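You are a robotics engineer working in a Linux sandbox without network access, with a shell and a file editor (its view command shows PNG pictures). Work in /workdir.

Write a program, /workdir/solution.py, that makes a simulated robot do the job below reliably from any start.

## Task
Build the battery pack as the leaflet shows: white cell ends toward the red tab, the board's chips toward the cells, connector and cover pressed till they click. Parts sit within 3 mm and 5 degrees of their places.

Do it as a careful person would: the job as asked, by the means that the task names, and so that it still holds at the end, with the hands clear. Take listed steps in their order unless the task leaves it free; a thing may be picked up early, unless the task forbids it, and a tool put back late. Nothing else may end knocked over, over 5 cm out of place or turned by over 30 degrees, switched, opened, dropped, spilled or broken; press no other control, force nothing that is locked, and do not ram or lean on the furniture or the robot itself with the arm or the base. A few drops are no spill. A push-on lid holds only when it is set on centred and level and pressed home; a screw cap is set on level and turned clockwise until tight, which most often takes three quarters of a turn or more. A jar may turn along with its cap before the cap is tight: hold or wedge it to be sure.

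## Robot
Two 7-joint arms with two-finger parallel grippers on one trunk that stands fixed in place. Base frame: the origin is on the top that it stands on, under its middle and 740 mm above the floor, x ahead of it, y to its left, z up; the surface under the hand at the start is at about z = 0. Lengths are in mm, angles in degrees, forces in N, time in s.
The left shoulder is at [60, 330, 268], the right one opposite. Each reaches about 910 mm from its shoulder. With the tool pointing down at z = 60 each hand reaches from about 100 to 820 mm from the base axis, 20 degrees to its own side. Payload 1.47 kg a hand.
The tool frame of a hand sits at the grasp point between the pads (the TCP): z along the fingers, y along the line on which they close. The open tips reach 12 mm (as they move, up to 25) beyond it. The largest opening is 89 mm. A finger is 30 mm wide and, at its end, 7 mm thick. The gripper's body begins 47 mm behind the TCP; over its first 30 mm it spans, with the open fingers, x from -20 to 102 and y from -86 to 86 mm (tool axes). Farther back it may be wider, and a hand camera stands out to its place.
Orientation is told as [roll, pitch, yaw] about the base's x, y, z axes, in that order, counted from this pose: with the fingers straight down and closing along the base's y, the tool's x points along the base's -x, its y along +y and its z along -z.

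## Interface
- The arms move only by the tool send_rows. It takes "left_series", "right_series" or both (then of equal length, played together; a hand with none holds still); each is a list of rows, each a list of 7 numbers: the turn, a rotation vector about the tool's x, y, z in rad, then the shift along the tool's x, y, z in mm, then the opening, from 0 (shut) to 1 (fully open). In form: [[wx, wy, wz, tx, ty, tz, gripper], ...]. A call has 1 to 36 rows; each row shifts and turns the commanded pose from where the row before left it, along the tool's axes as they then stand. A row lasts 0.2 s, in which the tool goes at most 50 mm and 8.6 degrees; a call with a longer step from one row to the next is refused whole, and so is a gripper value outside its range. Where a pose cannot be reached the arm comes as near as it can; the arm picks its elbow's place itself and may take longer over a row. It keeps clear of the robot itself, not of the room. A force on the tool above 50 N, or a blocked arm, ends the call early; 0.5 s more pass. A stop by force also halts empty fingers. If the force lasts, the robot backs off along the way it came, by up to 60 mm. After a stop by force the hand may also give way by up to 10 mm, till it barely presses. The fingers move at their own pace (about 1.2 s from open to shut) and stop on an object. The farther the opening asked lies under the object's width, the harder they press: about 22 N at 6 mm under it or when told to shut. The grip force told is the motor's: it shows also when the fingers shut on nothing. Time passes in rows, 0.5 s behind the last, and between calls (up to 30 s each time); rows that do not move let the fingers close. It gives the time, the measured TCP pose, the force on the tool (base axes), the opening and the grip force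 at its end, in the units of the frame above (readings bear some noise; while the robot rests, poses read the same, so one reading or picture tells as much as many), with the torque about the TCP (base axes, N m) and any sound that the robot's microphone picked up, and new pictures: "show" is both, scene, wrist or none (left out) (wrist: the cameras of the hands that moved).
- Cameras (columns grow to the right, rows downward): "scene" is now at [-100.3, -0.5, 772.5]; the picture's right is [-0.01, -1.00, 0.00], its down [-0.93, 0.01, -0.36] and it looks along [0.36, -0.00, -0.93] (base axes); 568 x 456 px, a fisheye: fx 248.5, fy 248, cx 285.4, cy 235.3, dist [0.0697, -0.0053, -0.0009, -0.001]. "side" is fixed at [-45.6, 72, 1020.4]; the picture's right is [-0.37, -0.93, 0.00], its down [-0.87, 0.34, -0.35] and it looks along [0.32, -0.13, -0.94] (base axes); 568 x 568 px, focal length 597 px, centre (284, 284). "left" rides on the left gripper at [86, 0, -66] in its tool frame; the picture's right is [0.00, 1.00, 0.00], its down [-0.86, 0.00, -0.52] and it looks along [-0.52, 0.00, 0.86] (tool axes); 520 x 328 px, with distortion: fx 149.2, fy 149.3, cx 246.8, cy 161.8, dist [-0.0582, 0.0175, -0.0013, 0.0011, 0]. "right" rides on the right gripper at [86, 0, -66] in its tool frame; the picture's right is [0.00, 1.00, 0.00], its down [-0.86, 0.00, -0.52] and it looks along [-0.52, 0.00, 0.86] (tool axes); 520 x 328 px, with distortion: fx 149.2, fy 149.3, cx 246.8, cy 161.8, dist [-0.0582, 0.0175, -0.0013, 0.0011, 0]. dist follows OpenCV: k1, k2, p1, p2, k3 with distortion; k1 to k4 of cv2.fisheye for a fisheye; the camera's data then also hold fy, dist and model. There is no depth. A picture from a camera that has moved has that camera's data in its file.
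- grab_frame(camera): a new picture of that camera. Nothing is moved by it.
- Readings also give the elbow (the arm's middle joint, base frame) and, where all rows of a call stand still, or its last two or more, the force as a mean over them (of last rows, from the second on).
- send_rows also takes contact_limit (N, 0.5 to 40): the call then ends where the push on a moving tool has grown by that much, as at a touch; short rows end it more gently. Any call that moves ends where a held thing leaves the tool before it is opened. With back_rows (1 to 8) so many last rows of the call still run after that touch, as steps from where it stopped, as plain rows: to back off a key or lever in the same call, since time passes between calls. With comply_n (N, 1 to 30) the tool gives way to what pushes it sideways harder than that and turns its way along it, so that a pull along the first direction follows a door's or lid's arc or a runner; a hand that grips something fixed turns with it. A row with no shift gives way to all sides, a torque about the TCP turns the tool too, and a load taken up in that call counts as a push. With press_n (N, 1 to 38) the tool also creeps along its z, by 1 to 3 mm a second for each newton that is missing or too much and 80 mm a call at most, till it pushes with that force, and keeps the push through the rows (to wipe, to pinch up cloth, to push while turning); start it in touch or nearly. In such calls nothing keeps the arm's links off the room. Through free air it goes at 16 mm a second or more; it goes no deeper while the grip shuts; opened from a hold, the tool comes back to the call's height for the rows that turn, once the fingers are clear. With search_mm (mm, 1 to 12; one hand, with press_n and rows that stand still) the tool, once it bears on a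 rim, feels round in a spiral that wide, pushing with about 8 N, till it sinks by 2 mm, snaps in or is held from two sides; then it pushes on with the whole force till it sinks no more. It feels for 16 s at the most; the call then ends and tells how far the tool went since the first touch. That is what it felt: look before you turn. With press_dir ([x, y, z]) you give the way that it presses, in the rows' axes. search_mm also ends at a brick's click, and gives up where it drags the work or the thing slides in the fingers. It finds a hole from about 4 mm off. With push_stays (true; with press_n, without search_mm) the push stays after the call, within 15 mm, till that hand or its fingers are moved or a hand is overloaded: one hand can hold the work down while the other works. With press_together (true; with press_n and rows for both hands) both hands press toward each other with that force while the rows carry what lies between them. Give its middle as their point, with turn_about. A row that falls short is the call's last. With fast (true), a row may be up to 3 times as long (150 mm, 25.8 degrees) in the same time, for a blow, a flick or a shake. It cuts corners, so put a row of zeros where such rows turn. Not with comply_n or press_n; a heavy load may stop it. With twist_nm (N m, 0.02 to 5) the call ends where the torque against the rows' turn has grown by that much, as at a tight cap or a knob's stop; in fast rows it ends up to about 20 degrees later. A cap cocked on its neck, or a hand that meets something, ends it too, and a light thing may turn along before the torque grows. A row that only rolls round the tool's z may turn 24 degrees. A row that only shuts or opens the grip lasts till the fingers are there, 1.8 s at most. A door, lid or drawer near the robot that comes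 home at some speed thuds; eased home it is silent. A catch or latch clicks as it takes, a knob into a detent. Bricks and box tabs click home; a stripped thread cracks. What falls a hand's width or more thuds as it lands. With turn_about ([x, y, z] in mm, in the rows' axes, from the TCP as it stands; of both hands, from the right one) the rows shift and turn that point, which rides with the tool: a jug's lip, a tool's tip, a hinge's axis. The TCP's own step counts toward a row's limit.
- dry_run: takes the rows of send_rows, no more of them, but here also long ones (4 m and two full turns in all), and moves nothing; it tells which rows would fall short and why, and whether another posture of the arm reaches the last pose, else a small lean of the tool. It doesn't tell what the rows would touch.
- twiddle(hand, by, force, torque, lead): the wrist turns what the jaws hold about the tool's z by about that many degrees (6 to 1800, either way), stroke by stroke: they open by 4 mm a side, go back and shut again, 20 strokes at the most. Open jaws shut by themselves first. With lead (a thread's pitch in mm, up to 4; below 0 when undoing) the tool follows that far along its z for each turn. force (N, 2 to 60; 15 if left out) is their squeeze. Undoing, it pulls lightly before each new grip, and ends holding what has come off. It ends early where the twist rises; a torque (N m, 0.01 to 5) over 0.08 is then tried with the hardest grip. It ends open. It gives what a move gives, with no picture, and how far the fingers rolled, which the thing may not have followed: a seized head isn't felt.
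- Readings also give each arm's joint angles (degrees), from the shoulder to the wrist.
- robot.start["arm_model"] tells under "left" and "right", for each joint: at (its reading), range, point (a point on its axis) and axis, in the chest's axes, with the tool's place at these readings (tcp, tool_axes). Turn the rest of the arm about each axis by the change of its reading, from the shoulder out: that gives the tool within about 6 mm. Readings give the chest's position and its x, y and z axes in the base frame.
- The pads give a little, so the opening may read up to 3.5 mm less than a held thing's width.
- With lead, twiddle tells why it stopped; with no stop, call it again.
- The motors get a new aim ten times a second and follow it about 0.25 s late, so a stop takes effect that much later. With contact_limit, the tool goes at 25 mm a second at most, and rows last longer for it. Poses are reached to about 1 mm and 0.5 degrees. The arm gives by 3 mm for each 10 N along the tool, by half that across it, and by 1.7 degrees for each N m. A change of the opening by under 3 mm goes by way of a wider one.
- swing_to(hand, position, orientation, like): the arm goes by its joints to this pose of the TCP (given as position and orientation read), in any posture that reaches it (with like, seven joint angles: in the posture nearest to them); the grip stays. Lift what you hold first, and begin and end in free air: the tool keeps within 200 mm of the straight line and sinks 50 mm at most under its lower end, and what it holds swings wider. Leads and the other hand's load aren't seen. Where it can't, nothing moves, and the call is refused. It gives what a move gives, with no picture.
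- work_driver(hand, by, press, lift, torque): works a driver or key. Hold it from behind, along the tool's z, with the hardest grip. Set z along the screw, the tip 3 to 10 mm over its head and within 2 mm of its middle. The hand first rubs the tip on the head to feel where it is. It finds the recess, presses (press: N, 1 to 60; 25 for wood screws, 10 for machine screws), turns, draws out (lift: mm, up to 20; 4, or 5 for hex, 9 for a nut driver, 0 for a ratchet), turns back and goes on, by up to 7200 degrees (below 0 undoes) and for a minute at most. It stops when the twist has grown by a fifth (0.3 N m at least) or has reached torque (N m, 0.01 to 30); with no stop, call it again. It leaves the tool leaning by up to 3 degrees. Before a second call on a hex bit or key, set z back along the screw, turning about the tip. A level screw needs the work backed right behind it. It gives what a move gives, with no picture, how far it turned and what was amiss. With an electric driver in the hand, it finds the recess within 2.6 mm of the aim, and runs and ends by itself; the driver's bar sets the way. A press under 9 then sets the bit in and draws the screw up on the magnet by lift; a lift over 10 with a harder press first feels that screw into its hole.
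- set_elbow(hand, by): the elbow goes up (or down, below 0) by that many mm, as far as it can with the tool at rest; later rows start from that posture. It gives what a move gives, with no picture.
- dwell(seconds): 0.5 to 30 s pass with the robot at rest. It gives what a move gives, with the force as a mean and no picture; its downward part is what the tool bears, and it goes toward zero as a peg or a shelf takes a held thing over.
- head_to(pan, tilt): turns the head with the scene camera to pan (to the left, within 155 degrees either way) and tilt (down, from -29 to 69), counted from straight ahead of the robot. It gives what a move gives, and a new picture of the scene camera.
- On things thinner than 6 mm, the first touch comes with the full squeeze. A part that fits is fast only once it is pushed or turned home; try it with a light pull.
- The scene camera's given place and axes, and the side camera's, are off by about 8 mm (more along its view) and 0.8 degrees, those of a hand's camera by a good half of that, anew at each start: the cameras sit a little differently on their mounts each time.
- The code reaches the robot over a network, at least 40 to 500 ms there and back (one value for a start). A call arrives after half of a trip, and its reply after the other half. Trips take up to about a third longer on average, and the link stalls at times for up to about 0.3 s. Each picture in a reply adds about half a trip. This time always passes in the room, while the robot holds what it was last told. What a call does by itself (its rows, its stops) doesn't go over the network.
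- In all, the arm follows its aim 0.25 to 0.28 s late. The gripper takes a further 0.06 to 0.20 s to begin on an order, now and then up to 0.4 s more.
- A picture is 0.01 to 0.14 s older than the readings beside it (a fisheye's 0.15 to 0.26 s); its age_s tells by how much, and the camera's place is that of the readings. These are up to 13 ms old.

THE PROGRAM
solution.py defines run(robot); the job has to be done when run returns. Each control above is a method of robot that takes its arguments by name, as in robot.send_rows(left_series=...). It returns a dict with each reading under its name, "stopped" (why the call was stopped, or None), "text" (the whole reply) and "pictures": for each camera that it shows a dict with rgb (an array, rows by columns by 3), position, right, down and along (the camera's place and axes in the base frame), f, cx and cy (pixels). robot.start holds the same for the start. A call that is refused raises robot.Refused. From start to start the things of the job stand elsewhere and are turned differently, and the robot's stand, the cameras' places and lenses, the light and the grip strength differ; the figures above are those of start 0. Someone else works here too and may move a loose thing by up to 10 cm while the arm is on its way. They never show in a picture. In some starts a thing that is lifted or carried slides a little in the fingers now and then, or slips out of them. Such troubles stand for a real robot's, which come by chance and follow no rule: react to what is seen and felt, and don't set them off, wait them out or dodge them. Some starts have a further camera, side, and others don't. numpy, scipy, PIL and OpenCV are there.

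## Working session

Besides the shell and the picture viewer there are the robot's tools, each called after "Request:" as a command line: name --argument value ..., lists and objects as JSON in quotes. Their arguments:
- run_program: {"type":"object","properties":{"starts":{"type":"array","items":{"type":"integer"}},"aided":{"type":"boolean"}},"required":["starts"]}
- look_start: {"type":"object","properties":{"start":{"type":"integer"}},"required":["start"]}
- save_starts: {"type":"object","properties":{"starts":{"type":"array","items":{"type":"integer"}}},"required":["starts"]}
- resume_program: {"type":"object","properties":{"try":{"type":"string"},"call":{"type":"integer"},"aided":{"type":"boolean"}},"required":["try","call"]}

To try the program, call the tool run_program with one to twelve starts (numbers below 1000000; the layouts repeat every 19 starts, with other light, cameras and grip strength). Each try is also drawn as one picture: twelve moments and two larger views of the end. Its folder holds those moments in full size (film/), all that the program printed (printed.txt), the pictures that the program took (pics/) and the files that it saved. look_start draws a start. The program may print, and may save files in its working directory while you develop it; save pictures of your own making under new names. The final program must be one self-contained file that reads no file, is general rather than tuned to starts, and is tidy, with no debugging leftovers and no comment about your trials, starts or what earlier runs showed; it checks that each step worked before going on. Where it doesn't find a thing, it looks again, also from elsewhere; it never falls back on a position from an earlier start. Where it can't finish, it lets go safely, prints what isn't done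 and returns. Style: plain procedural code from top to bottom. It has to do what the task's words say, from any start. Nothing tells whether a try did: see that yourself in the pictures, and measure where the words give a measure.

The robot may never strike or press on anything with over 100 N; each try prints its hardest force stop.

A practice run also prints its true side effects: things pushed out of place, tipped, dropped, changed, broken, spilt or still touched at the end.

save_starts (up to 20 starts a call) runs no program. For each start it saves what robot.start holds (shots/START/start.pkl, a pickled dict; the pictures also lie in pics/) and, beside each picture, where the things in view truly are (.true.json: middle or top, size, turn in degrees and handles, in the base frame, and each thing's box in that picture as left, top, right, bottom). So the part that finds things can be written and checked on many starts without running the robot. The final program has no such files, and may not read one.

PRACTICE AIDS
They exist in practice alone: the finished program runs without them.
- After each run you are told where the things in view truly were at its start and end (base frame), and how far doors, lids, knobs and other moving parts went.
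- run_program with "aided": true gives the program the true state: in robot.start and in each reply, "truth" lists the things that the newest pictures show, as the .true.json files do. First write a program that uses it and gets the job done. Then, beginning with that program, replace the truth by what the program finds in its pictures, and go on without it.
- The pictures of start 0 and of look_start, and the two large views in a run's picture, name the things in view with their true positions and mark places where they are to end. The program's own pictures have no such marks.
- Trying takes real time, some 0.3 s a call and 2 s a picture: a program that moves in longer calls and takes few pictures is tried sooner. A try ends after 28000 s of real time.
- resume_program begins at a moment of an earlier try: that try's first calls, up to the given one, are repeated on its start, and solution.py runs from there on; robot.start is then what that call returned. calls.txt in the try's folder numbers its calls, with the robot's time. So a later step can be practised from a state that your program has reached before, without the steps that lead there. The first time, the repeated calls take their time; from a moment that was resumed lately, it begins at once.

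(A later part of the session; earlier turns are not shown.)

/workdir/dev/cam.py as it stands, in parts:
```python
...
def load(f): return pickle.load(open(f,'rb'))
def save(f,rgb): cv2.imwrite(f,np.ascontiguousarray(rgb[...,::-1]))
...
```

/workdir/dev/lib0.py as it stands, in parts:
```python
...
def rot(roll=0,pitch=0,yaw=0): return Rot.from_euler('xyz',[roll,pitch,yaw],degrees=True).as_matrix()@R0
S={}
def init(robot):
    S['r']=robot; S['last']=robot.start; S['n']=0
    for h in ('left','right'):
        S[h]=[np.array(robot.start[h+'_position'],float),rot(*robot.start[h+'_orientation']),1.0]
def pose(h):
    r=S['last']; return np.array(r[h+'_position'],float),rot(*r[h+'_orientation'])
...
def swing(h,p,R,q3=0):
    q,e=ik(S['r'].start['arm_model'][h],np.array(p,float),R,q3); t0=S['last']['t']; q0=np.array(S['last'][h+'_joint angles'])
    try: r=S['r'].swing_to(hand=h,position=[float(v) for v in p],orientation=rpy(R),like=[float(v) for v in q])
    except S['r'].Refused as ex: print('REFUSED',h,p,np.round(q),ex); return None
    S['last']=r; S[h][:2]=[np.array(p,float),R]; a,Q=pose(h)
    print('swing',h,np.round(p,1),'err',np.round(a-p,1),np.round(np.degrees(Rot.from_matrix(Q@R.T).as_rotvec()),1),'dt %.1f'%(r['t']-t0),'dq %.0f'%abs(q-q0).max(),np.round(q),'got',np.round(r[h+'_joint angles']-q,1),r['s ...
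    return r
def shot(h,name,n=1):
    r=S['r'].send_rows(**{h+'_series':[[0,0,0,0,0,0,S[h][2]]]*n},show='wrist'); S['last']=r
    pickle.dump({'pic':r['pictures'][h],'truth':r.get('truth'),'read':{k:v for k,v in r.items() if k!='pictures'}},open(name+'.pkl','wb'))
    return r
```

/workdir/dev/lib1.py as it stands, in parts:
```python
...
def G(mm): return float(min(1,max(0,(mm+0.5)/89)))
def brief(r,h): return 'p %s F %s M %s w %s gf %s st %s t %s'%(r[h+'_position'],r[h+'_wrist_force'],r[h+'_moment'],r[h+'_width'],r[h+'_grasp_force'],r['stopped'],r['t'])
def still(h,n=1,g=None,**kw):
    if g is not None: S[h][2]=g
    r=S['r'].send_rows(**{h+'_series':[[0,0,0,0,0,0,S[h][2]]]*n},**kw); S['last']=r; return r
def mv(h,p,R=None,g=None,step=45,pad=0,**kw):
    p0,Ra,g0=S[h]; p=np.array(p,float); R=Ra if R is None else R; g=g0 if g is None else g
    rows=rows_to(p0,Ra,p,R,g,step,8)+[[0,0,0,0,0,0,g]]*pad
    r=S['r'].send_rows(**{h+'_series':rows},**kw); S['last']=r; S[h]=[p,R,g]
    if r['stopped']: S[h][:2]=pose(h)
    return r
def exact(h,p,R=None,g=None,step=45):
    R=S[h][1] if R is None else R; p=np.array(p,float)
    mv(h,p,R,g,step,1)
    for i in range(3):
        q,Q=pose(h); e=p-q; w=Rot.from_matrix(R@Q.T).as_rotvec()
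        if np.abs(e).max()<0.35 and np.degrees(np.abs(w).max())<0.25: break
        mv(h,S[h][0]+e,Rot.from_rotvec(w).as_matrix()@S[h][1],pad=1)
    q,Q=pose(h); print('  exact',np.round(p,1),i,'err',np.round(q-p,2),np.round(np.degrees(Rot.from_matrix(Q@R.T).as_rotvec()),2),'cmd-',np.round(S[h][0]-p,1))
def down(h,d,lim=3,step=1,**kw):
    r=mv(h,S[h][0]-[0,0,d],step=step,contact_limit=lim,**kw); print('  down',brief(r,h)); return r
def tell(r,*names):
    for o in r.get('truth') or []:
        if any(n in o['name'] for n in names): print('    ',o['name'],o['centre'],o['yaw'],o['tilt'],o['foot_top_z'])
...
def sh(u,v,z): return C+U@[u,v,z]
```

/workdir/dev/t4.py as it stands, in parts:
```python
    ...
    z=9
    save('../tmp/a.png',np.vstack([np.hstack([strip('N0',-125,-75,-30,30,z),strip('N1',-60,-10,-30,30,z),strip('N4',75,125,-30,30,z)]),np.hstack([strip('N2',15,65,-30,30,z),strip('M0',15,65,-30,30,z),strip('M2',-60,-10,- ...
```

```bash
cd /workdir; sed -e 's/stopped in row \([0-9]*\) (right hand): the force on the tool changed by as much as was asked; the commanded pose now lies on the row.s line, as far along as the tool got/CONTACT\1/' runs/007_start9/printed.txt | cut -c1-220
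```

```text
swing left [330 450 300] err [ 0.  -0.4 -0.2] [-0.1 -0.3 -0.2] dt 3.0 dq 104 [-24. -36.   0. 137.   0.  79. -54.] got [-0.5 -0.2  0.3  0.3  0.3 -0.3 -0.5] None
swing right [ 300 -200  200] err [0.2 0.6 0. ] [ 0.1  0.  -0. ] dt 4.0 dq 151 [ 28. -39.   0. 155.  -0.  64.  11.] got [ 0.5  0.1 -0.5 -0.1 -0.2  0.1  0.2] None
swing right [ 288.3 -168.9   90. ] err [ 0.   0.1 -0.9] [0.  0.2 0.1] dt 1.5 dq 26 [ 35. -24.   0. 165.  -0.  38.  18.] got [-1.1  0.2  1.2 -0.1  1.   0.1 -0.8] None
  exact [ 288.3 -168.9   52. ] 2 err [ 0.5 -0.5 -0.1] [0.19 0.06 0.  ] cmd- [ 0.3 -0.1 -0.1]
  down p [289.3, -169.0, 39.1] F [-0.6, 0.4, 0.0] M [0.01, 0.01, 0.02] w 16.4 gf 0.1 st None t 18.5
grip p [288.8, -168.4, 39.1] F [-0.1, 0.5, -0.1] M [0.02, 0.0, -0.01] w 2.8 gf 24.9 st None t 20.1
p [288.8, -168.4, 39.1] F [-0.3, 0.9, 0.8] M [-0.02, 0.02, -0.01] w 2.8 gf 24.3 st None t 21.3
p [288.7, -168.2, 94.3] F [0.7, -0.5, 0.1] M [0.01, 0.01, 0.05] w 2.8 gf 24.9 st None t 25.0
     contact plate [288.0, -169.0, 68.0] -73.0 1 [59.0, 77.0]
     contact plate [300.0, -207.0, 13.0] -73.0 0 [4.0, 22.0]
     contact plate [312.0, -245.0, 13.0] -73.0 0 [4.0, 22.0]
     contact plate [323.0, -284.0, 13.0] -73.0 0 [4.0, 22.0]
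     slotted plate holder [330.0, -219.0, 5.0] -73.0 0 [0.0, 10.0]
swing right [323.2 152.7  90. ] err [ 0.3 -1.3  0.2] [-0.1 -0.1  0.2] dt 3.1 dq 57 [ 61.  25.   0. 108.  -0.  47.  62.] got [-2.  -0.2  2.1  0.2 -1.4 -0.   0.6] None
plate 0 0 0
  exact [323.2 152.7  51. ] 2 err [-0.33 -0.66  0.1 ] [-0.1  -0.1  -0.24] cmd- [-0.2 -1.  -0.3]
  down p [323.2, 151.8, 37.9] F [0.2, 0.8, -0.3] M [-0.01, 0.0, 0.01] w 2.8 gf 24.8 st CONTACT16 t 39.0
   local [-109.5   -2.    37.9]
t: 40.0
left_position: [329.8, 450.3, 299.8]
left_orientation: [-0.1, 0.2, 149.7]
left_wrist_force: [-0.6, -0.5, 0.2]
left_mean force: [0.16, -0.31, 0.22]
left_moment: [-0.03, -0.01, -0.02]
left_width: 88.9
left_grasp_force: 0.0
left_joint angles: [-24.3, -36.6, 0.1, 137.4, 0.2, 79.0, -54.6]
left_elbow: [-62.3, 273.0, 534.2]
right_position: [323.2, 151.8, 37.9]
right_orientation: [0.1, 0.1, 179.4]
right_wrist_force: [0.0, -0.2, 0.4]
right_mean force: [0.33, -0.05, 0.23]
right_moment: [0.01, 0.04, -0.02]
right_width: 2.8
right_grasp_force: 24.5
right_joint angles: [59.5, 30.1, 2.0, 109.5, -1.8,
     battery shell [335.0, 32.0, 6.0] -90.0 0 [0.0, 12.0]
     contact plate [323.0, 152.0, 12.0] -91.0 0 [3.0, 21.0]
     contact plate [300.0, -207.0, 13.0] -73.0 0 [4.0, 22.0]
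     contact plate [312.0, -245.0, 13.0] -73.0 0 [4.0, 22.0]
     contact plate [323.0, -284.0, 13.0] -73.0 0 [4.0, 22.0]
     battery shell [335.0, 32.0, 6.0] -90.0 0 [0.0, 12.0]
     contact plate [323.0, 152.0, 12.0] -91.0 0 [3.0, 21.0]
     contact plate [300.0, -207.0, 13.0] -73.0 0 [4.0, 22.0]
     contact plate [312.0, -245.0, 13.0] -73.0 0 [4.0, 22.0]
     contact plate [323.0, -284.0, 13.0] -73.0 0 [4.0, 22.0]
swing right [ 300.  -207.1   90. ] err [ 0.3 -0.3  0. ] [-0.1 -0.1 -0.1] dt 2.4 dq 59 [ 27. -26.   0. 167.  -0.  39.  10.] got [ 0.5  0.  -0.5 -0.  -0.5 -0.   0.5] None
  exact [ 300.  -207.1   52. ] 2 err [-0.2 -0.4  0.3] [-0.21  0.35 -0.1 ] cmd- [0.1 0.  0. ]
  down p [300.1, -207.3, 39.8] F [0.0, -0.2, 0.1] M [-0.03, 0.0, 0.01] w 15.9 gf 0.1 st None t 56.5
grip p [300.1, -207.3, 39.8] F [-0.8, 0.3, 0.0] M [0.02, -0.01, 0.04] w 2.5 gf 25.1 st None t 57.9
p [300.1, -207.3, 39.8] F [-0.6, 0.3, 0.9] M [-0.01, -0.01, -0.01] w 2.5 gf 25.0 st None t 59.1
p [300.3, -207.0, 94.0] F [-0.1, 1.0, 0.2] M [-0.02, 0.01, 0.01] w 2.5 gf 24.7 st None t 62.6
     contact plate [323.0, 152.0, 12.0] -91.0 0 [3.0, 21.0]
     contact plate [300.0, -207.0, 67.0] -73.0 1 [58.0, 77.0]
     contact plate [312.0, -245.0, 13.0] -73.0 0 [4.0, 22.0]
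     contact plate [323.0, -284.0, 13.0] -73.0 0 [4.0, 22.0]
     slotted plate holder [330.0, -219.0, 5.0] -73.0 0 [0.0, 10.0]
swing right [322.8  79.1  90. ] err [ 0.3  0.7 -0.2] [ 0.2 -0.   0.1] dt 2.3 dq 48 [ 57.  14.   0. 124.  -0.  42.  58.] got [-1.7  0.1  1.7  0.  -0.5 -0.3  0.2] None
plate 1 1 0
  exact [322.8  78.1  51. ] 2 err [-0.16  0.14 -0.1 ] [ 0.2  -0.    0.06] cmd- [-0.9 -0.2  0.4]
  down p [322.6, 78.3, 50.8] F [0.1, 0.1, -0.4] M [-0.02, 0.03, 0.05] w 2.5 gf 25.3 st CONTACT4 t 70.3
   local [-36.   -2.2  50.8]
plate 1 -1 0
  exact [322.8  80.1  51. ] 2 err [ 0.22  0.34 -0.2 ] [ 0.2  -0.    0.06] cmd- [ 0.6  0.2 -0.3]
  down p [323.0, 80.5, 50.7] F [-0.3, -0.2, 2.1] M [0.0, 0.01, -0.01] w 2.5 gf 24.7 st CONTACT3 t 77.8
   local [-38.2  -1.8  50.7]
plate 1 2 0
  exact [322.8  77.1  51. ] 2 err [-0.86 -0.36 -0.4 ] [ 0.2  -0.    0.06] cmd- [-0.2  0.5  0.2]
  down p [322.4, 77.4, 50.5] F [-0.2, -0.6, 0.5] M [-0.01, 0.02, 0.0] w 2.5 gf 24.9 st CONTACT4 t 86.1
   local [-35.1  -2.4  50.5]
plate 1 -2 0
  exact [322.8  81.1  51. ] 2 err [-0.68  0.54 -0.4 ] [ 0.1  -0.    0.06] cmd- [-0.1  0.2  0.1]
  down p [322.5, 82.0, 50.3] F [0.3, -0.3, -0.1] M [-0.04, -0.02, 0.0] w 2.5 gf 25.4 st CONTACT3 t 93.6
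   local [-39.7  -2.3  50.3]
plate 1 3 0
  exact [322.8  76.1  51. ] 2 err [-0.35 -0.06  0.8 ] [-0.3  -0.2   0.06] cmd- [-0.1  0.7  0.5]
  down p [323.0, 76.8, 50.5] F [-0.6, 0.6, 1.0] M [0.0, 0.01, -0.01] w 2.5 gf 24.5 st CONTACT5 t 101.2
   local [-34.5  -1.8  50.5]
plate 1 -3 0
  exact [322.8  82.1  51. ] 0 err [-0.29 -0.26  0.1 ] [ 0.2  -0.   -0.04] cmd- [0. 0. 0.]
  down p [322.7, 81.7, 50.5] F [-0.3, 0.5, -0.2] M [0.01, -0.01, 0.0] w 2.5 gf 24.5 st CONTACT3 t 105.0
   local [-39.4  -2.1  50.5]
plate 1 0 0
  exact [322.8  79.1  51. ] 2 err [-0.37  0.44  0.2 ] [ 0.2  -0.    0.06] cmd- [-0.1  0.7  0.1]
  down p [322.9, 80.0, 50.3] F [-0.5, 0.2, -0.2] M [0.0, 0.01, 0.0] w 2.5 gf 25.2 st CONTACT2 t 113.4
   local [-37.7  -1.9  50.3]

     battery shell [335.0, 34.0, 6.0] -91.0 0 [0.0, 12.0]
     contact plate [323.0, 153.0, 12.0] -91.0 0 [3.0, 21.0]
     contact plate [322.0, 80.0, 16.0] -91.0 12 [3.0, 29.0]
     contact plate [312.0, -245.0, 13.0] -73.0 0 [4.0, 22.0]
     contact plate [323.0, -284.0, 13.0] -73.0 0 [4.0, 22.0]
     battery shell [335.0, 34.0, 6.0] -91.0 0 [0.0, 12.0]
     contact plate [323.0, 153.0, 12.0] -91.0 0 [3.0, 21.0]
     contact plate [322.0, 79.0, 12.0] -90.0 0 [3.0, 21.0]
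     contact plate [312.0, -245.0, 13.0] -73.0 0 [4.0, 22.0]
     contact plate [323.0, -284.0, 13.0] -73.0 0 [4.0, 22.0]
swing right [ 311.7 -245.4   90. ] err [ 0.7  0.4 -0.2] [-0.1 -0.  -0.1] dt 3.1 dq 57 [ 19. -27.   0. 168.  -0.  39.   2.] got [-0.3  0.3  0.4 -0.1  0.1 -0.   0. ] None
  exact [ 311.7 -245.4   52. ] 0 err [ 0.2 -0.2  0. ] [-0.12  0.07 -0.1 ] cmd- [0. 0. 0.]
  down p [312.1, -245.3, 40.1] F [0.0, 0.4, 0.2] M [-0.01, -0.02, 0.0] w 15.8 gf 0.0 st None t 127.9
grip p [312.0, -245.3, 40.1] F [-0.4, -0.1, -0.1] M [0.0, 0.0, 0.03] w 2.6 gf 24.9 st None t 129.5
p [312.0, -245.3, 40.1] F [0.2, 0.9, 0.2] M [-0.03, 0.02, -0.03] w 2.6 gf 25.4 st None t 130.8
p [310.7, -246.0, 94.5] F [0.2, -0.8, -0.3] M [-0.03, 0.02, 0.0] w 2.6 gf 24.7 st None t 135.1
     contact plate [323.0, 153.0, 12.0] -91.0 0 [3.0, 21.0]
     contact plate [322.0, 79.0, 12.0] -90.0 0 [3.0, 21.0]
     contact plate [311.0, -246.0, 68.0] -73.0 0 [59.0, 77.0]
     contact plate [323.0, -283.0, 13.0] -73.0 0 [4.0, 22.0]
     slotted plate holder [330.0, -219.0, 5.0] -73.0 0 [0.0, 10.0]
swing right [322.3   5.5  90. ] err [ 0.4 -0.8  0.7] [-0.1  0.   0.1] dt 3.0 dq 51 [ 52.   5.   0. 137.  -0.  39.  52.] got [-4.5 -0.   4.4 -0.2 -0.6  0.3  0.3] None
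plate 2 0 1
  exact [323.3   5.5  51. ] 2 err [ 0.69 -0.16 -0.2 ] [-0.2   0.1   0.06] cmd- [ 0.  -0.6 -0. ]
  down p [323.7, 5.0, 47.9] F [-0.2, -1.0, 1.2] M [0.02, -0.01, -0.03] w 2.6 gf 24.9 st CONTACT6 t 145.7
   local [37.3 -0.6 47.9]
plate 2 0 -1
  exact [321.3   5.5  51. ] 2 err [-1.11  0.33 -0.1 ] [-0.   -0.2   0.16] cmd- [-0.4  0.2  0.2]
  down p [320.5, 5.7, 47.7] F [-0.2, 0.2, -0.7] M [0.02, 0.01, 0.01] w 2.6 gf 24.6 st CONTACT5 t 153.7
   local [36.6 -3.8 47.7]
plate 2 0 2
  exact [324.3   5.5  51. ] 2 err [ 0.19 -0.05  0.2 ] [0.1  0.1  0.06] cmd- [-0.3  0.2 -0. ]
  down p [324.5, 5.4, 47.9] F [-1.3, 0.1, 0.4] M [-0.03, 0.01, 0.02] w 2.6 gf 25.0 st CONTACT6 t 160.4
   local [36.8  0.2 47.9]
plate 2 0 -2
  exact [320.3   5.5  51. ] 2 err [0.19 0.22 0.6 ] [ 0.2   0.3  -0.04] cmd- [ 0.7 -0.6  1.2]
  down p [321.2, 5.7, 47.1] F [-0.3, 0.1, 0.2] M [-0.01, 0.01, -0.02] w 2.6 gf 25.0 st CONTACT8 t 168.9
   local [36.6 -3.1 47.1]
plate 2 0 3
  exact [325.3   5.4  51. ] 2 err [ 1.29  0.26 -0.3 ] [ 0.2   0.3  -0.04] cmd- [1.1 0.5 0.5]
  down p [325.7, 5.7, 48.0] F [-0.2, 0.9, -0.8] M [-0.02, -0.01, -0.01] w 2.6 gf 25.0 st CONTACT5 t 176.8
   local [36.5  1.4 48. ]
plate 2 0 -3
  exact [319.3   5.5  51. ] 0 err [ 0.29 -0.08 -0.1 ] [-0.2   0.1   0.06] cmd- [0. 0. 0.]
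  down p [319.1, 5.1, 47.8] F [0.7, -0.9, -0.1] M [0.01, 0.0, -0.01] w 2.6 gf 25.5 st CONTACT5 t 180.9
   local [37.2 -5.2 47.8]
plate 2 0 0
  exact [322.3   5.5  51. ] 2 err [-0.21 -0.66 -0.1 ] [ 0.1  -0.   -0.04] cmd- [-0.8 -0.7 -0.1]
  down p [322.2, 5.5, 38.7] F [0.7, 0.1, 0.6] M [0.02, 0.0, -0.04] w 2.6 gf 25.0 st CONTACT14 t 191.9
   local [36.8 -2.1 38.7]

     battery shell [335.0, 34.0, 6.0] -91.0 0 [0.0, 12.0]
     contact plate [323.0, 153.0, 12.0] -91.0 0 [3.0, 21.0]
     contact plate [322.0, 79.0, 12.0] -90.0 0 [3.0, 21.0]
     contact plate [322.0, 5.0, 12.0] -90.0 0 [3.0, 21.0]
     contact plate [323.0, -283.0, 13.0] -73.0 0 [4.0, 22.0]
     slotted plate holder [330.0, -219.0, 5.0] -73.0 0 [0.0, 10.0]
     battery shell [335.0, 34.0, 6.0] -91.0 0 [0.0, 12.0]
     contact plate [323.0, 153.0, 12.0] -91.0 0 [3.0, 21.0]
     contact plate [322.0, 79.0, 12.0] -90.0 0 [3.0, 21.0]
     contact plate [322.0, 5.0, 12.0] -90.0 0 [3.0, 21.0]
     contact plate [323.0, -283.0, 13.0] -73.0 0 [4.0, 22.0]
     slotted plate holder [330.0, -219.0, 5.0] -73.0 0 [0.0, 10.0]
swing right [ 323.4 -283.6   90. ] err [ 0.  -0.7 -0.4] [-0.1  0.2  0. ] dt 2.4 dq 60 [ 10. -27.   0. 168.  -0.  39.  -7.] got [-0.2  0.3  0.  -0.1  0.1  0.1 -0.2] None
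  exact [ 323.4 -283.6   52. ] 2 err [0.6 0.6 0.1] [-0.15  0.16  0.  ] cmd- [ 0.2 -0.   0.2]
  down p [323.5, -283.4, 39.7] F [0.1, 0.0, -0.5] M [0.03, 0.03, -0.02] w 16.2 gf 0.0 st None t 209.4
grip p [323.4, -283.4, 39.7] F [0.4, 0.2, 0.0] M [0.02, -0.01, -0.01] w 2.7 gf 25.0 st None t 211.0
p [323.4, -283.4, 39.7] F [0.6, 1.2, -0.3] M [-0.01, 0.01, 0.01] w 2.7 gf 25.1 st None t 212.3
p [323.8, -283.4, 94.3] F [0.8, -0.2, 0.3] M [0.0, -0.01, -0.02] w 2.7 gf 24.8 st None t 215.8
     contact plate [323.0, 153.0, 12.0] -91.0 0 [3.0, 21.0]
     contact plate [322.0, 79.0, 12.0] -90.0 0 [3.0, 21.0]
     contact plate [322.0, 5.0, 12.0] -90.0 0 [3.0, 21.0]
     contact plate [324.0, -283.0, 68.0] -73.0 1 [59.0, 77.0]
     slotted plate holder [330.0, -219.0, 5.0] -73.0 0 [0.0, 10.0]
swing right [321.8 -68.1  90. ] err [-0.1 -0.5  0.2] [-0.2 -0.1  0.2] dt 3.0 dq 52 [ 45.  -5.   0. 148.  -0.  37.  45.] got [-3.3 -0.   3.3 -0.1  0.2  0.2 -0.3] None
plate 3 0 0
  exact [321.8 -68.1  51. ] 2 err [-0.15  0.04 -0.5 ] [-0.2  -0.1   0.16] cmd- [ 0.3 -0.1 -0.3]
  down p [321.9, -67.6, 47.0] F [0.2, -0.3, 0.7] M [-0.01, 0.06, 0.0] w 2.7 gf 25.2 st CONTACT6 t 227.6
   local [109.9  -1.9  47. ]

     battery shell [335.0, 34.0, 6.0] -91.0 0 [0.0, 12.0]
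     contact plate [323.0, 153.0, 12.0] -91.0 0 [3.0, 21.0]
     contact plate [322.0, 79.0, 12.0] -90.0 0 [3.0, 21.0]
     contact plate [322.0, 5.0, 12.0] -90.0 0 [3.0, 21.0]
     contact plate [322.0, -68.0, 21.0] -90.0 0 [11.0, 30.0]
     slotted plate holder [330.0, -219.0, 5.0] -73.0 0 [0.0, 10.0]
     battery shell [335.0, 34.0, 6.0] -90.0 0 [0.0, 12.0]
     contact plate [323.0, 153.0, 12.0] -91.0 0 [3.0, 21.0]
     contact plate [322.0, 79.0, 12.0] -90.0 0 [3.0, 21.0]
     contact plate [322.0, 5.0, 12.0] -90.0 0 [3.0, 21.0]
     contact plate [321.0, -68.0, 12.0] -91.0 0 [3.0, 21.0]
     slotted plate holder [330.0, -219.0, 5.0] -73.0 0 [0.0, 10.0]
swing right [ 368.  -207.3   90. ] err [ 0.   0.  -0.3] [0.1 0.1 0. ] dt 3.7 dq 129 [ 22. -12.   0. 156.  -0.  37. -85.] got [ 1.5  0.1 -1.6 -0.1 -0.3  0.1  0.2] None
  exact [ 368.  -207.3   52. ] 2 err [-0.2  0.3  0. ] [0.07 0.12 0.  ] cmd- [-0.6  0.3  0.6]
  down p [368.0, -206.9, 39.7] F [-0.7, -0.4, 0.0] M [-0.02, -0.03, 0.05] w 16.0 gf 0.0 st None t 246.1
grip p [368.0, -206.9, 39.8] F [-0.1, -0.5, -0.2] M [0.0, 0.0, 0.0] w 2.1 gf 24.6 st None t 247.7
p [368.2, -206.8, 94.9] F [-0.8, 0.6, -1.4] M [0.01, 0.01, 0.02] w 2.1 gf 24.2 st None t 251.2
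     protection board [368.0, -207.0, 68.0] -73.0 0 [59.0, 77.0]
swing right [346.   42.1  90. ] err [-0.2 -0.9 -0.4] [0.2 0.2 0.2] dt 2.9 dq 47 [ 52.  12.   0. 127.  -0.  41. -37.] got [-4.  -0.1  3.9  0.2 -0.8 -0.2  0.3] None
board 0 0.0
  exact [346.   42.1  51. ] 2 err [-0.34  0.09  0.2 ] [-0.4   0.1   0.16] cmd- [-0.4 -0.1 -0.2]
  down p [345.8, 42.7, 38.7] F [0.0, 0.0, 0.7] M [-0.01, 0.01, -0.01] w 2.1 gf 24.0 st CONTACT16 t 263.8
   local [-0.6 21.3 38.7]
board 0 1
  exact [347.   42.1  51. ] 2 err [ 0.06  0.29 -0.1 ] [0.1  0.3  0.16] cmd- [-0.3 -0.1  0.3]
  down p [346.4, 42.1, 47.1] F [-0.9, 0.1, -0.3] M [-0.02, 0.06, -0.02] w 2.1 gf 24.2 st CONTACT6 t 272.1
   local [ 0.  21.9 47.1]
board 0 -1
  exact [345.   42.1  51. ] 2 err [-0.14  0.78  0.8 ] [0.1  0.3  0.26] cmd- [0.1 1.1 0.8]
  down p [345.6, 42.7, 46.5] F [-1.2, -0.9, 0.1] M [0.02, -0.03, -0.02] w 2.1 gf 24.0 st CONTACT7 t 280.4
   local [-0.6 21.1 46.5]
board 0 2
  exact [348.   42.1  51. ] 2 err [-0.24  0.7   0.6 ] [0.1  0.3  0.26] cmd- [0.5 0.2 0.1]
  down p [347.8, 42.7, 48.0] F [-0.7, 0.6, -0.7] M [-0.03, 0.0, 0.0] w 2.1 gf 24.0 st CONTACT5 t 288.3
   local [-0.6 23.3 48. ]
board 0 -2
  exact [344.   42.1  51. ] 2 err [-0.54 -0.53  0.1 ] [ 0.2  -0.2   0.16] cmd- [-0.1  0.8 -0.7]
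  down p [344.0, 42.0, 48.4] F [0.5, 1.0, -0.6] M [-0.03, 0.01, -0.01] w 2.1 gf 23.9 st CONTACT5 t 296.1
   local [ 0.1 19.5 48.4]
board 1 0
  exact [346.   41.1  51. ] 2 err [-0.13 -0.21  0.2 ] [ 0.2  -0.1  -0.34] cmd- [ 0.2 -0.7  0.1]
  down p [346.2, 41.6, 47.2] F [-0.5, 0.2, 0.1] M [-0.02, 0.03, -0.01] w 2.1 gf 24.3 st CONTACT7 t 304.2
   local [ 0.5 21.7 47.2]
board -1 0
  exact [346.   43.1  51. ] 2 err [-0.25  0.79 -0.2 ] [-0.3  -0.3  -0.34] cmd- [-0.2  1.2 -0.4]
  down p [345.8, 43.6, 47.5] F [0.4, 0.7, -0.7] M [-0.02, -0.03, 0.05] w 2.1 gf 24.1 st CONTACT5 t 312.2
   local [-1.5 21.3 47.5]
board 2 0
  exact [346.   40.1  51. ] 0 err [-0.23  0.09 -0.3 ] [ 0.2  -0.1   0.16] cmd- [0. 0. 0.]
  down p [346.3, 40.6, 48.4] F [0.5, 0.2, 0.2] M [-0.02, 0.01, 0.02] w 2.1 gf 24.0 st CONTACT5 t 316.4
   local [ 1.5 21.8 48.4]
board -2 0
  exact [346.1  44.1  51. ] 2 err [0.05 0.29 0.6 ] [0.   0.3  0.16] cmd- [1.1 1.  0.2]
  down p [346.5, 44.7, 47.6] F [-0.6, 0.5, 0.9] M [0.0, 0.02, 0.0] w 2.1 gf 23.8 st CONTACT6 t 324.4
   local [-2.6 21.9 47.6]
board 0 0.01
  exact [346.   42.1  51. ] 2 err [0.15 0.19 0.7 ] [ 0.2  -0.1  -0.34] cmd- [-0.2  0.6  0.7]
  down p [345.7, 42.3, 46.4] F [-0.2, -0.4, -0.8] M [-0.01, 0.01, 0.03] w 2.1 gf 23.8 st CONTACT7 t 332.6
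   local [-0.2 21.2 46.4]
     battery shell [335.0, 34.0, 6.0] -90.0 0 [0.0, 12.0]
     protection board [346.0, 43.0, 19.0] -91.0 1 [10.0, 29.0]
     battery shell [335.0, 34.0, 6.0] -90.0 0 [0.0, 12.0]
     contact plate [322.0, 153.0, 12.0] -91.0 0 [3.0, 21.0]
     contact plate [322.0, 79.0, 12.0] -90.0 0 [3.0, 21.0]
     contact plate [322.0, 5.0, 12.0] -90.0 0 [3.0, 21.0]
     contact plate [321.0, -68.0, 12.0] -91.0 0 [3.0, 21.0]
     protection board [346.0, 43.0, 12.0] -91.0 0 [3.0, 21.0]
```

```bash
cd /workdir/dev; export OMP_NUM_THREADS=1; cat > mont.py <<'E'
import sys
from cam import *
d=sys.argv[1]; names=sys.argv[2].split(','); box=[int(v) for v in sys.argv[3].split(',')] if len(sys.argv)>3 else [0,0,520,328]; s=float(sys.argv[4]) if len(sys.argv)>4 else 1.5; nc=int(sys.argv[5]) if len(sys.argv)>5 else 2
ims=[]
for n in names:
    i=load(f'{d}/{n}.pkl')['pic']['rgb'][box[1]:box[3],box[0]:box[2]]
    i=cv2.resize(np.ascontiguousarray(i),None,fx=s,fy=s,interpolation=cv2.INTER_CUBIC); cv2.putText(i,n,(5,20),0,.7,(255,255,0),2); ims.append(i)
while len(ims)%nc: ims.append(ims[0]*0)
save('../tmp/a.png',np.vstack([np.hstack(ims[k:k+nc]) for k in range(0,len(ims),nc)]))
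E
python3 mont.py ../runs/007_start9 P0a,P0b,P0c,P0d,P1b,P1c,P1d,P1e,P3c,P3d,P3e,Ba,Bb,Bd,Be 190,110,320,240 3.2 4; grep -n "" ../runs/007_start9/calls.txt | sed -n 20,50p | cut -c1-200
```

```text
20:20 33.7 s send_rows
21:21 34.8 s send_rows
22:22 39.0 s send_rows
23:23 40.0 s send_rows
24:24 41.4 s send_rows
25:25 42.8 s send_rows
26:26 43.8 s send_rows
27:27 44.9 s send_rows
28:28 47.3 s swing_to
29:29 48.5 s send_rows
30:30 49.8 s send_rows
31:31 51.0 s send_rows
32:32 52.2 s send_rows
33:33 53.5 s send_rows
34:34 54.5 s send_rows
35:35 56.5 s send_rows
36:36 57.9 s send_rows
37:37 59.1 s send_rows
38:38 60.6 s send_rows
39:39 61.6 s send_rows
40:40 62.6 s send_rows
41:41 64.9 s swing_to
42:42 66.1 s send_rows
43:43 67.3 s send_rows
44:44 68.6 s send_rows
45:45 70.3 s send_rows
46:46 71.3 s send_rows
47:47 72.5 s send_rows
48:48 73.8 s send_rows
49:49 75.0 s send_rows
50:50 76.2 s send_rows
```

View /workdir/tmp/a.png

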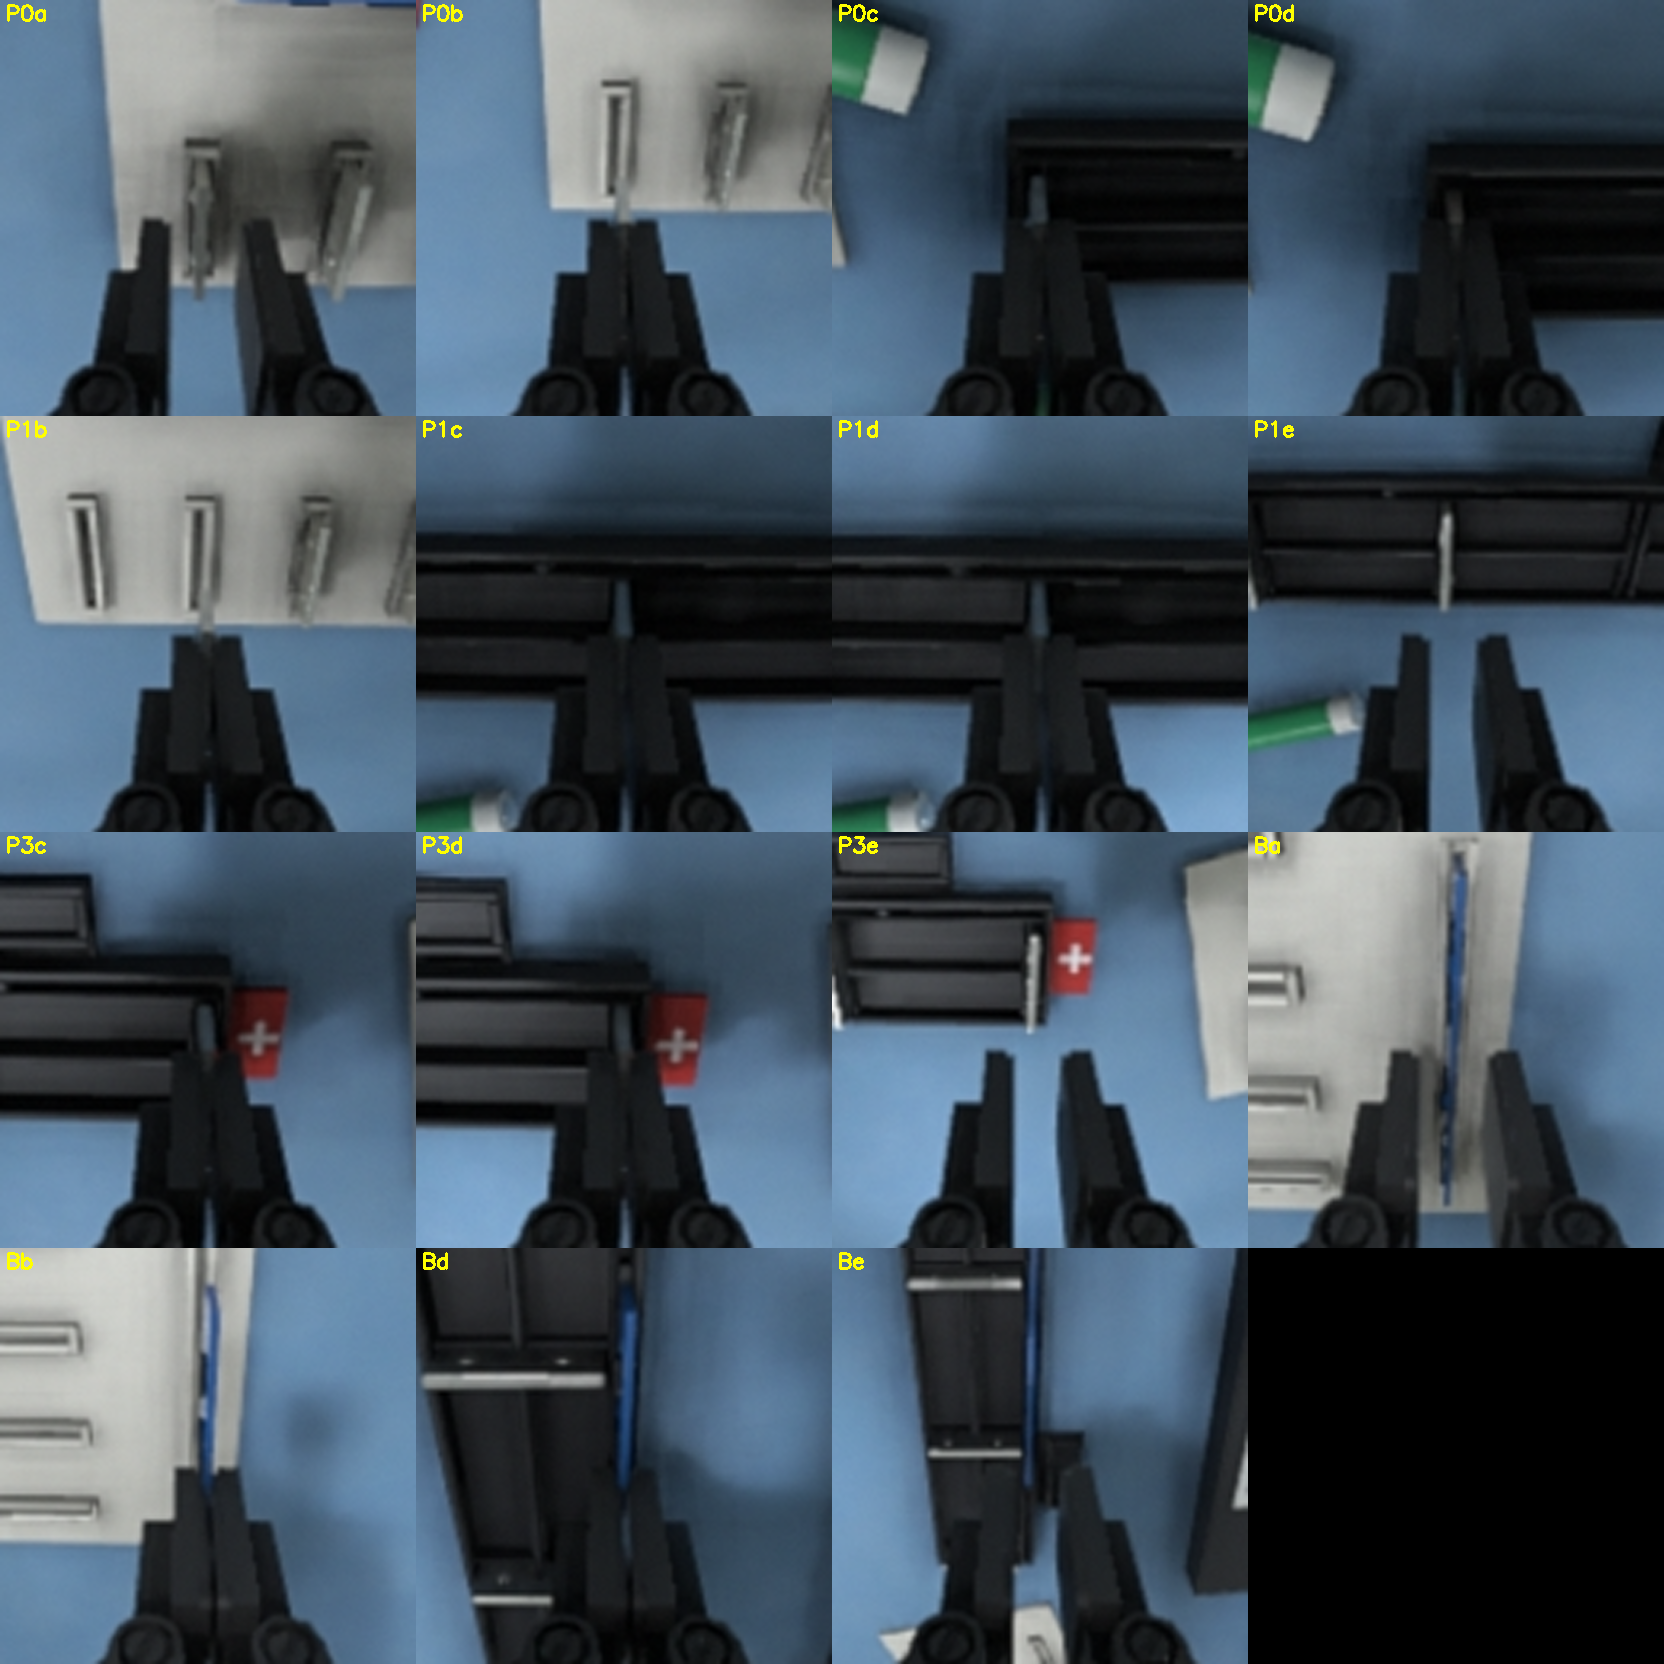

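```bash
cd /workdir/dev; sed -i "s/r\['stopped'\],r\['t'\])$/str(r['stopped'])[:20],r['t'])/" lib1.py; cat > ex3.py <<'E'
def run(robot):
    global C
    init(robot); C=np.array([323.8,42.3,0])
    def cell(h,x,y,yaw,u,v,du,dv,k,flip):
        R=rot(0,0,yaw-90+flip)
        swing(h,[x,y,90],R); still(h,1,G(80)); exact(h,[x,y,50],R); shot(h,f'C{k}a'); down(h,50-26,4,4)
        r=still(h,1,0); print('grip',brief(r,h))
        mv(h,S[h][0]+[0,0,60],step=20); r=shot(h,f'C{k}b'); print(brief(r,h)); tell2(r,pose(h)[0])
        R=rot(0,0,SY-90+flip); swing(h,sh(u,v,90),R); exact(h,sh(u+du,v+dv,58),R); r=shot(h,f'C{k}c'); tell2(r,pose(h)[0])
        r=down(h,58-42.5,4,2); print('   local',np.round(U.T@(pose(h)[0]-C),1),'offs',du,dv)
        r=still(h,2,G(74)); print(r['text'][-300:] if 'sound' in r['text'] else '', r.get('sound'))
        mv(h,S[h][0]+[0,0,50],step=20); r=shot(h,f'C{k}e'); tell2(r,pose(h)[0]); tell(r,'shell')
    def tell2(r,p):
        o=min((o for o in r['truth'] if o['name']=='battery cell'),key=lambda o:np.hypot(*(o['centre']-p)[:2])); print('    cell',o['centre'],o['yaw'],o['tilt'],o['foot_top_z'],'rel',np.round(o['centre']-p,1),'local',np.round(U.T@(o['centre']-C),1))
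    cell('right',227,151,-74,-73.7,-12,0,0,0,0)
    cell('right',176,251,-147,-73.7,8,1,0,1,0)
    cell('right',526,277,-71,0,-12,-1.5,-2,2,0)
    swing('right',[330,-300,250],rot(0,0,-160))
    cell('left',258,378,101,0,8,2,2,3,0)
    cell('left',310,470,-59,73.7,-12,-2,3,4,0)
    cell('left',378,210,-112,73.7,8,0,-3,5,0)
    swing('left',[330,450,300],rot(0,0,150))
    h='right'
    R=rot(0,0,159); p=[479,-363]
    swing(h,[*p,90],R); still(h,1,G(26)); exact(h,[*p,50],R); shot(h,'Ka'); down(h,50-33,4,4)
    r=still(h,1,0); print('grip',brief(r,h))
    mv(h,S[h][0]+[0,0,60],step=20); r=shot(h,'Kb'); tell(r,'conn')
    R=rot(0,0,SY); swing(h,sh(60,39.5,90),R); exact(h,sh(60,39.5,46),R); r=shot(h,'Kc'); tell(r,'conn','shell')
    for lim in (3,6,10,15):
        r=down(h,S[h][0][2]-32,lim,1); print(r['text'][-200:],[k for k in r if 'sound' in k])
    r=shot(h,'Kd'); tell(r,'conn','shell')
E
cat lib0.py lib1.py ex3.py > ../solution.py
```

```text
(no output)
```

Request:
resume_program --try "runs/007_start9" --call 236 --aided true

```text
start 9: the program ran to its end; ended at 557 s after 142 calls; force stops 0; side effects: bp connector is still touched; picture: runs/008_start9/film.png
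truly, at the start (base frame, mm): battery shell middle [336.0, 34.0, 6.0], turned -90.0 degrees; battery cell middle [378.0, 210.0, 13.0], turned -112.0 degrees; battery cell middle [227.0, 151.0, 9.0], turned -74.0 degrees; battery cell middle [310.0, 470.0, 9.0], turned -59.0 degrees; battery cell middle [176.0, 251.0, 9.0], turned -147.0 degrees; battery cell middle [258.0, 378.0, 9.0], turned 101.0 degrees; battery cell middle [526.0, 277.0, 9.0], turned -71.0 degrees; contact plate middle [288.0, -169.0, 13.0], turned -73.0 degrees; contact plate middle [300.0, -207.0, 13.0], turned -73.0 degrees; contact plate middle [312.0, -245.0, 13.0], turned -73.0 degrees; contact plate middle [323.0, -284.0, 13.0], turned -73.0 degrees; protection board middle [368.0, -207.0, 13.0], turned -73.0 degrees; connector block middle [479.0, -363.0, 8.0], turned 159.0 degrees; battery cover middle [457.0, 29.0, 10.0], turned -86.0 degrees; ribbed cell holder middle [370.0, 302.0, 4.0], turned -90.0 degrees; slotted plate holder middle [330.0, -219.0, 5.0], turned -73.0 degrees
truly, at the end (base frame, mm): battery shell middle [334.0, 32.0, 6.0], turned -91.0 degrees; battery cell middle [332.0, -31.0, 15.0], turned -94.0 degrees; battery cell middle [225.0, 158.0, 9.0], turned -74.0 degrees; battery cell middle [307.0, -31.0, 15.0], turned -87.0 degrees; battery cell middle [148.0, 247.0, 9.0], turned -162.0 degrees; battery cell middle [258.0, 378.0, 9.0], turned 101.0 degrees; battery cell middle [526.0, 277.0, 9.0], turned -71.0 degrees; contact plate middle [323.0, 152.0, 12.0], turned -91.0 degrees; contact plate middle [321.0, 78.0, 12.0], turned -92.0 degrees; contact plate middle [320.0, 4.0, 12.0], turned -91.0 degrees; contact plate middle [320.0, -95.0, 4.0], turned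 -91.0 degrees; protection board middle [350.0, 16.0, 11.0], turned -92.0 degrees; connector block middle [363.0, -19.0, 16.0], turned -90.0 degrees; battery cover middle [457.0, 29.0, 10.0], turned -86.0 degrees; slotted plate holder middle [330.0, -219.0, 5.0], turned -73.0 degrees; leaflet middle [619.0, -9.0, 133.0], turned -90.0 degrees
334.0, 32.0, 6.0] -91.0 0 [0.0, 12.0]
swing left [330 450 300] err [-0.3  0.4  0.6] [0.  0.1 0.1] dt 3.4 dq 108 [-24. -36.   0. 137.   0.  79. -54.] got [-0.6  0.1  0.4 -0.1  0.1  0.1 -0.2] None
swing right [ 479 -363   90] err [ 0.   0.  -0.4] [0.1 0.2 0.2] dt 1.9 dq 45 [ -5.   4.   0. 138.  -0.  38.  17.] got [ 0.6  0.2 -0.6 -0.3  0.1  0.3 -0.3] None
  exact [ 479. -363.   50.] 2 err [ 0.3 -0.2 -0.5] [ 0.   0.  -0.1] cmd- [-0.3 -0.2 -0.5]
  down p [479.1, -363.1, 32.3] F [0.2, 0.1, -0.6] M [0.0, 0.0, 0.02] w 27.0 gf 0.1 st None t 533.3
grip p [479.2, -363.1, 32.3] F [-0.4, -0.1, 0.9] M [-0.01, -0.02, 0.02] w 10.1 gf 28.3 st None t 534.9
     connector block [478.0, -363.0, 68.0] 159.0 0 [60.0, 76.0]
swing right [362.9 -17.9  90. ] err [-0.   0.5  0.5] [ 0.2 -0.1 -0.1] dt 2.4 dq 60 [ 46.   6.   0. 135.  -0.  39. -44.] got [-2.8 -0.1  2.8  0.  -0.5 -0.2  0.5] None
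  exact [362.9 -17.9  46. ] 2 err [ 0.28 -0.35  0.1 ] [-0.1   0.3  -0.04] cmd- [ 0.5 -0.4  0.2]
     battery shell [334.0, 32.0, 6.0] -91.0 0 [0.0, 12.0]
     connector block [363.0, -19.0, 22.0] -90.0 0 [14.0, 30.0]
  down p [363.6, -17.9, 40.1] F [0.3, -0.1, 0.2] M [-0.03, 0.01, -0.02] w 10.1 gf 28.1 st stopped in row 11 (r t 548.9
0, 1.0]]
head pan, tilt: [20.6, 57.9]
stopped in row 11 (right hand): the force on the tool changed by as much as was asked; the commanded pose now lies on the row's line, as far along as the tool got []
  down p [363.8, -17.6, 40.1] F [0.7, -0.4, 0.6] M [0.0, 0.05, 0.01] w 10.1 gf 28.2 st stopped in row 6 (ri t 550.8
.0, 1.0]]
head pan, tilt: [20.6, 57.9]
stopped in row 6 (right hand): the force on the tool changed by as much as was asked; the commanded pose now lies on the row's line, as far along as the tool got []
  down p [363.4, -17.7, 40.1] F [0.4, 0.0, 1.3] M [-0.01, -0.03, -0.03] w 10.1 gf 27.7 st stopped in row 7 (ri t 553.1
.0, 1.0]]
head pan, tilt: [20.6, 57.9]
stopped in row 7 (right hand): the force on the tool changed by as much as was asked; the commanded pose now lies on the row's line, as far along as the tool got []
  down p [364.2, -17.2, 40.0] F [0.1, 0.1, 2.4] M [0.0, 0.02, -0.01] w 10.1 gf 27.7 st stopped in row 9 (ri t 555.8
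.0, 1.0]]
head pan, tilt: [20.6, 57.9]
stopped in row 9 (right hand): the force on the tool changed by as much as was asked; the commanded pose now lies on the row's line, as far along as the tool got []
     battery shell [334.0, 32.0, 6.0] -91.0 0 [0.0, 12.0]
     connector block [363.0, -19.0, 16.0] -90.0 0 [8.0, 24.0]
```

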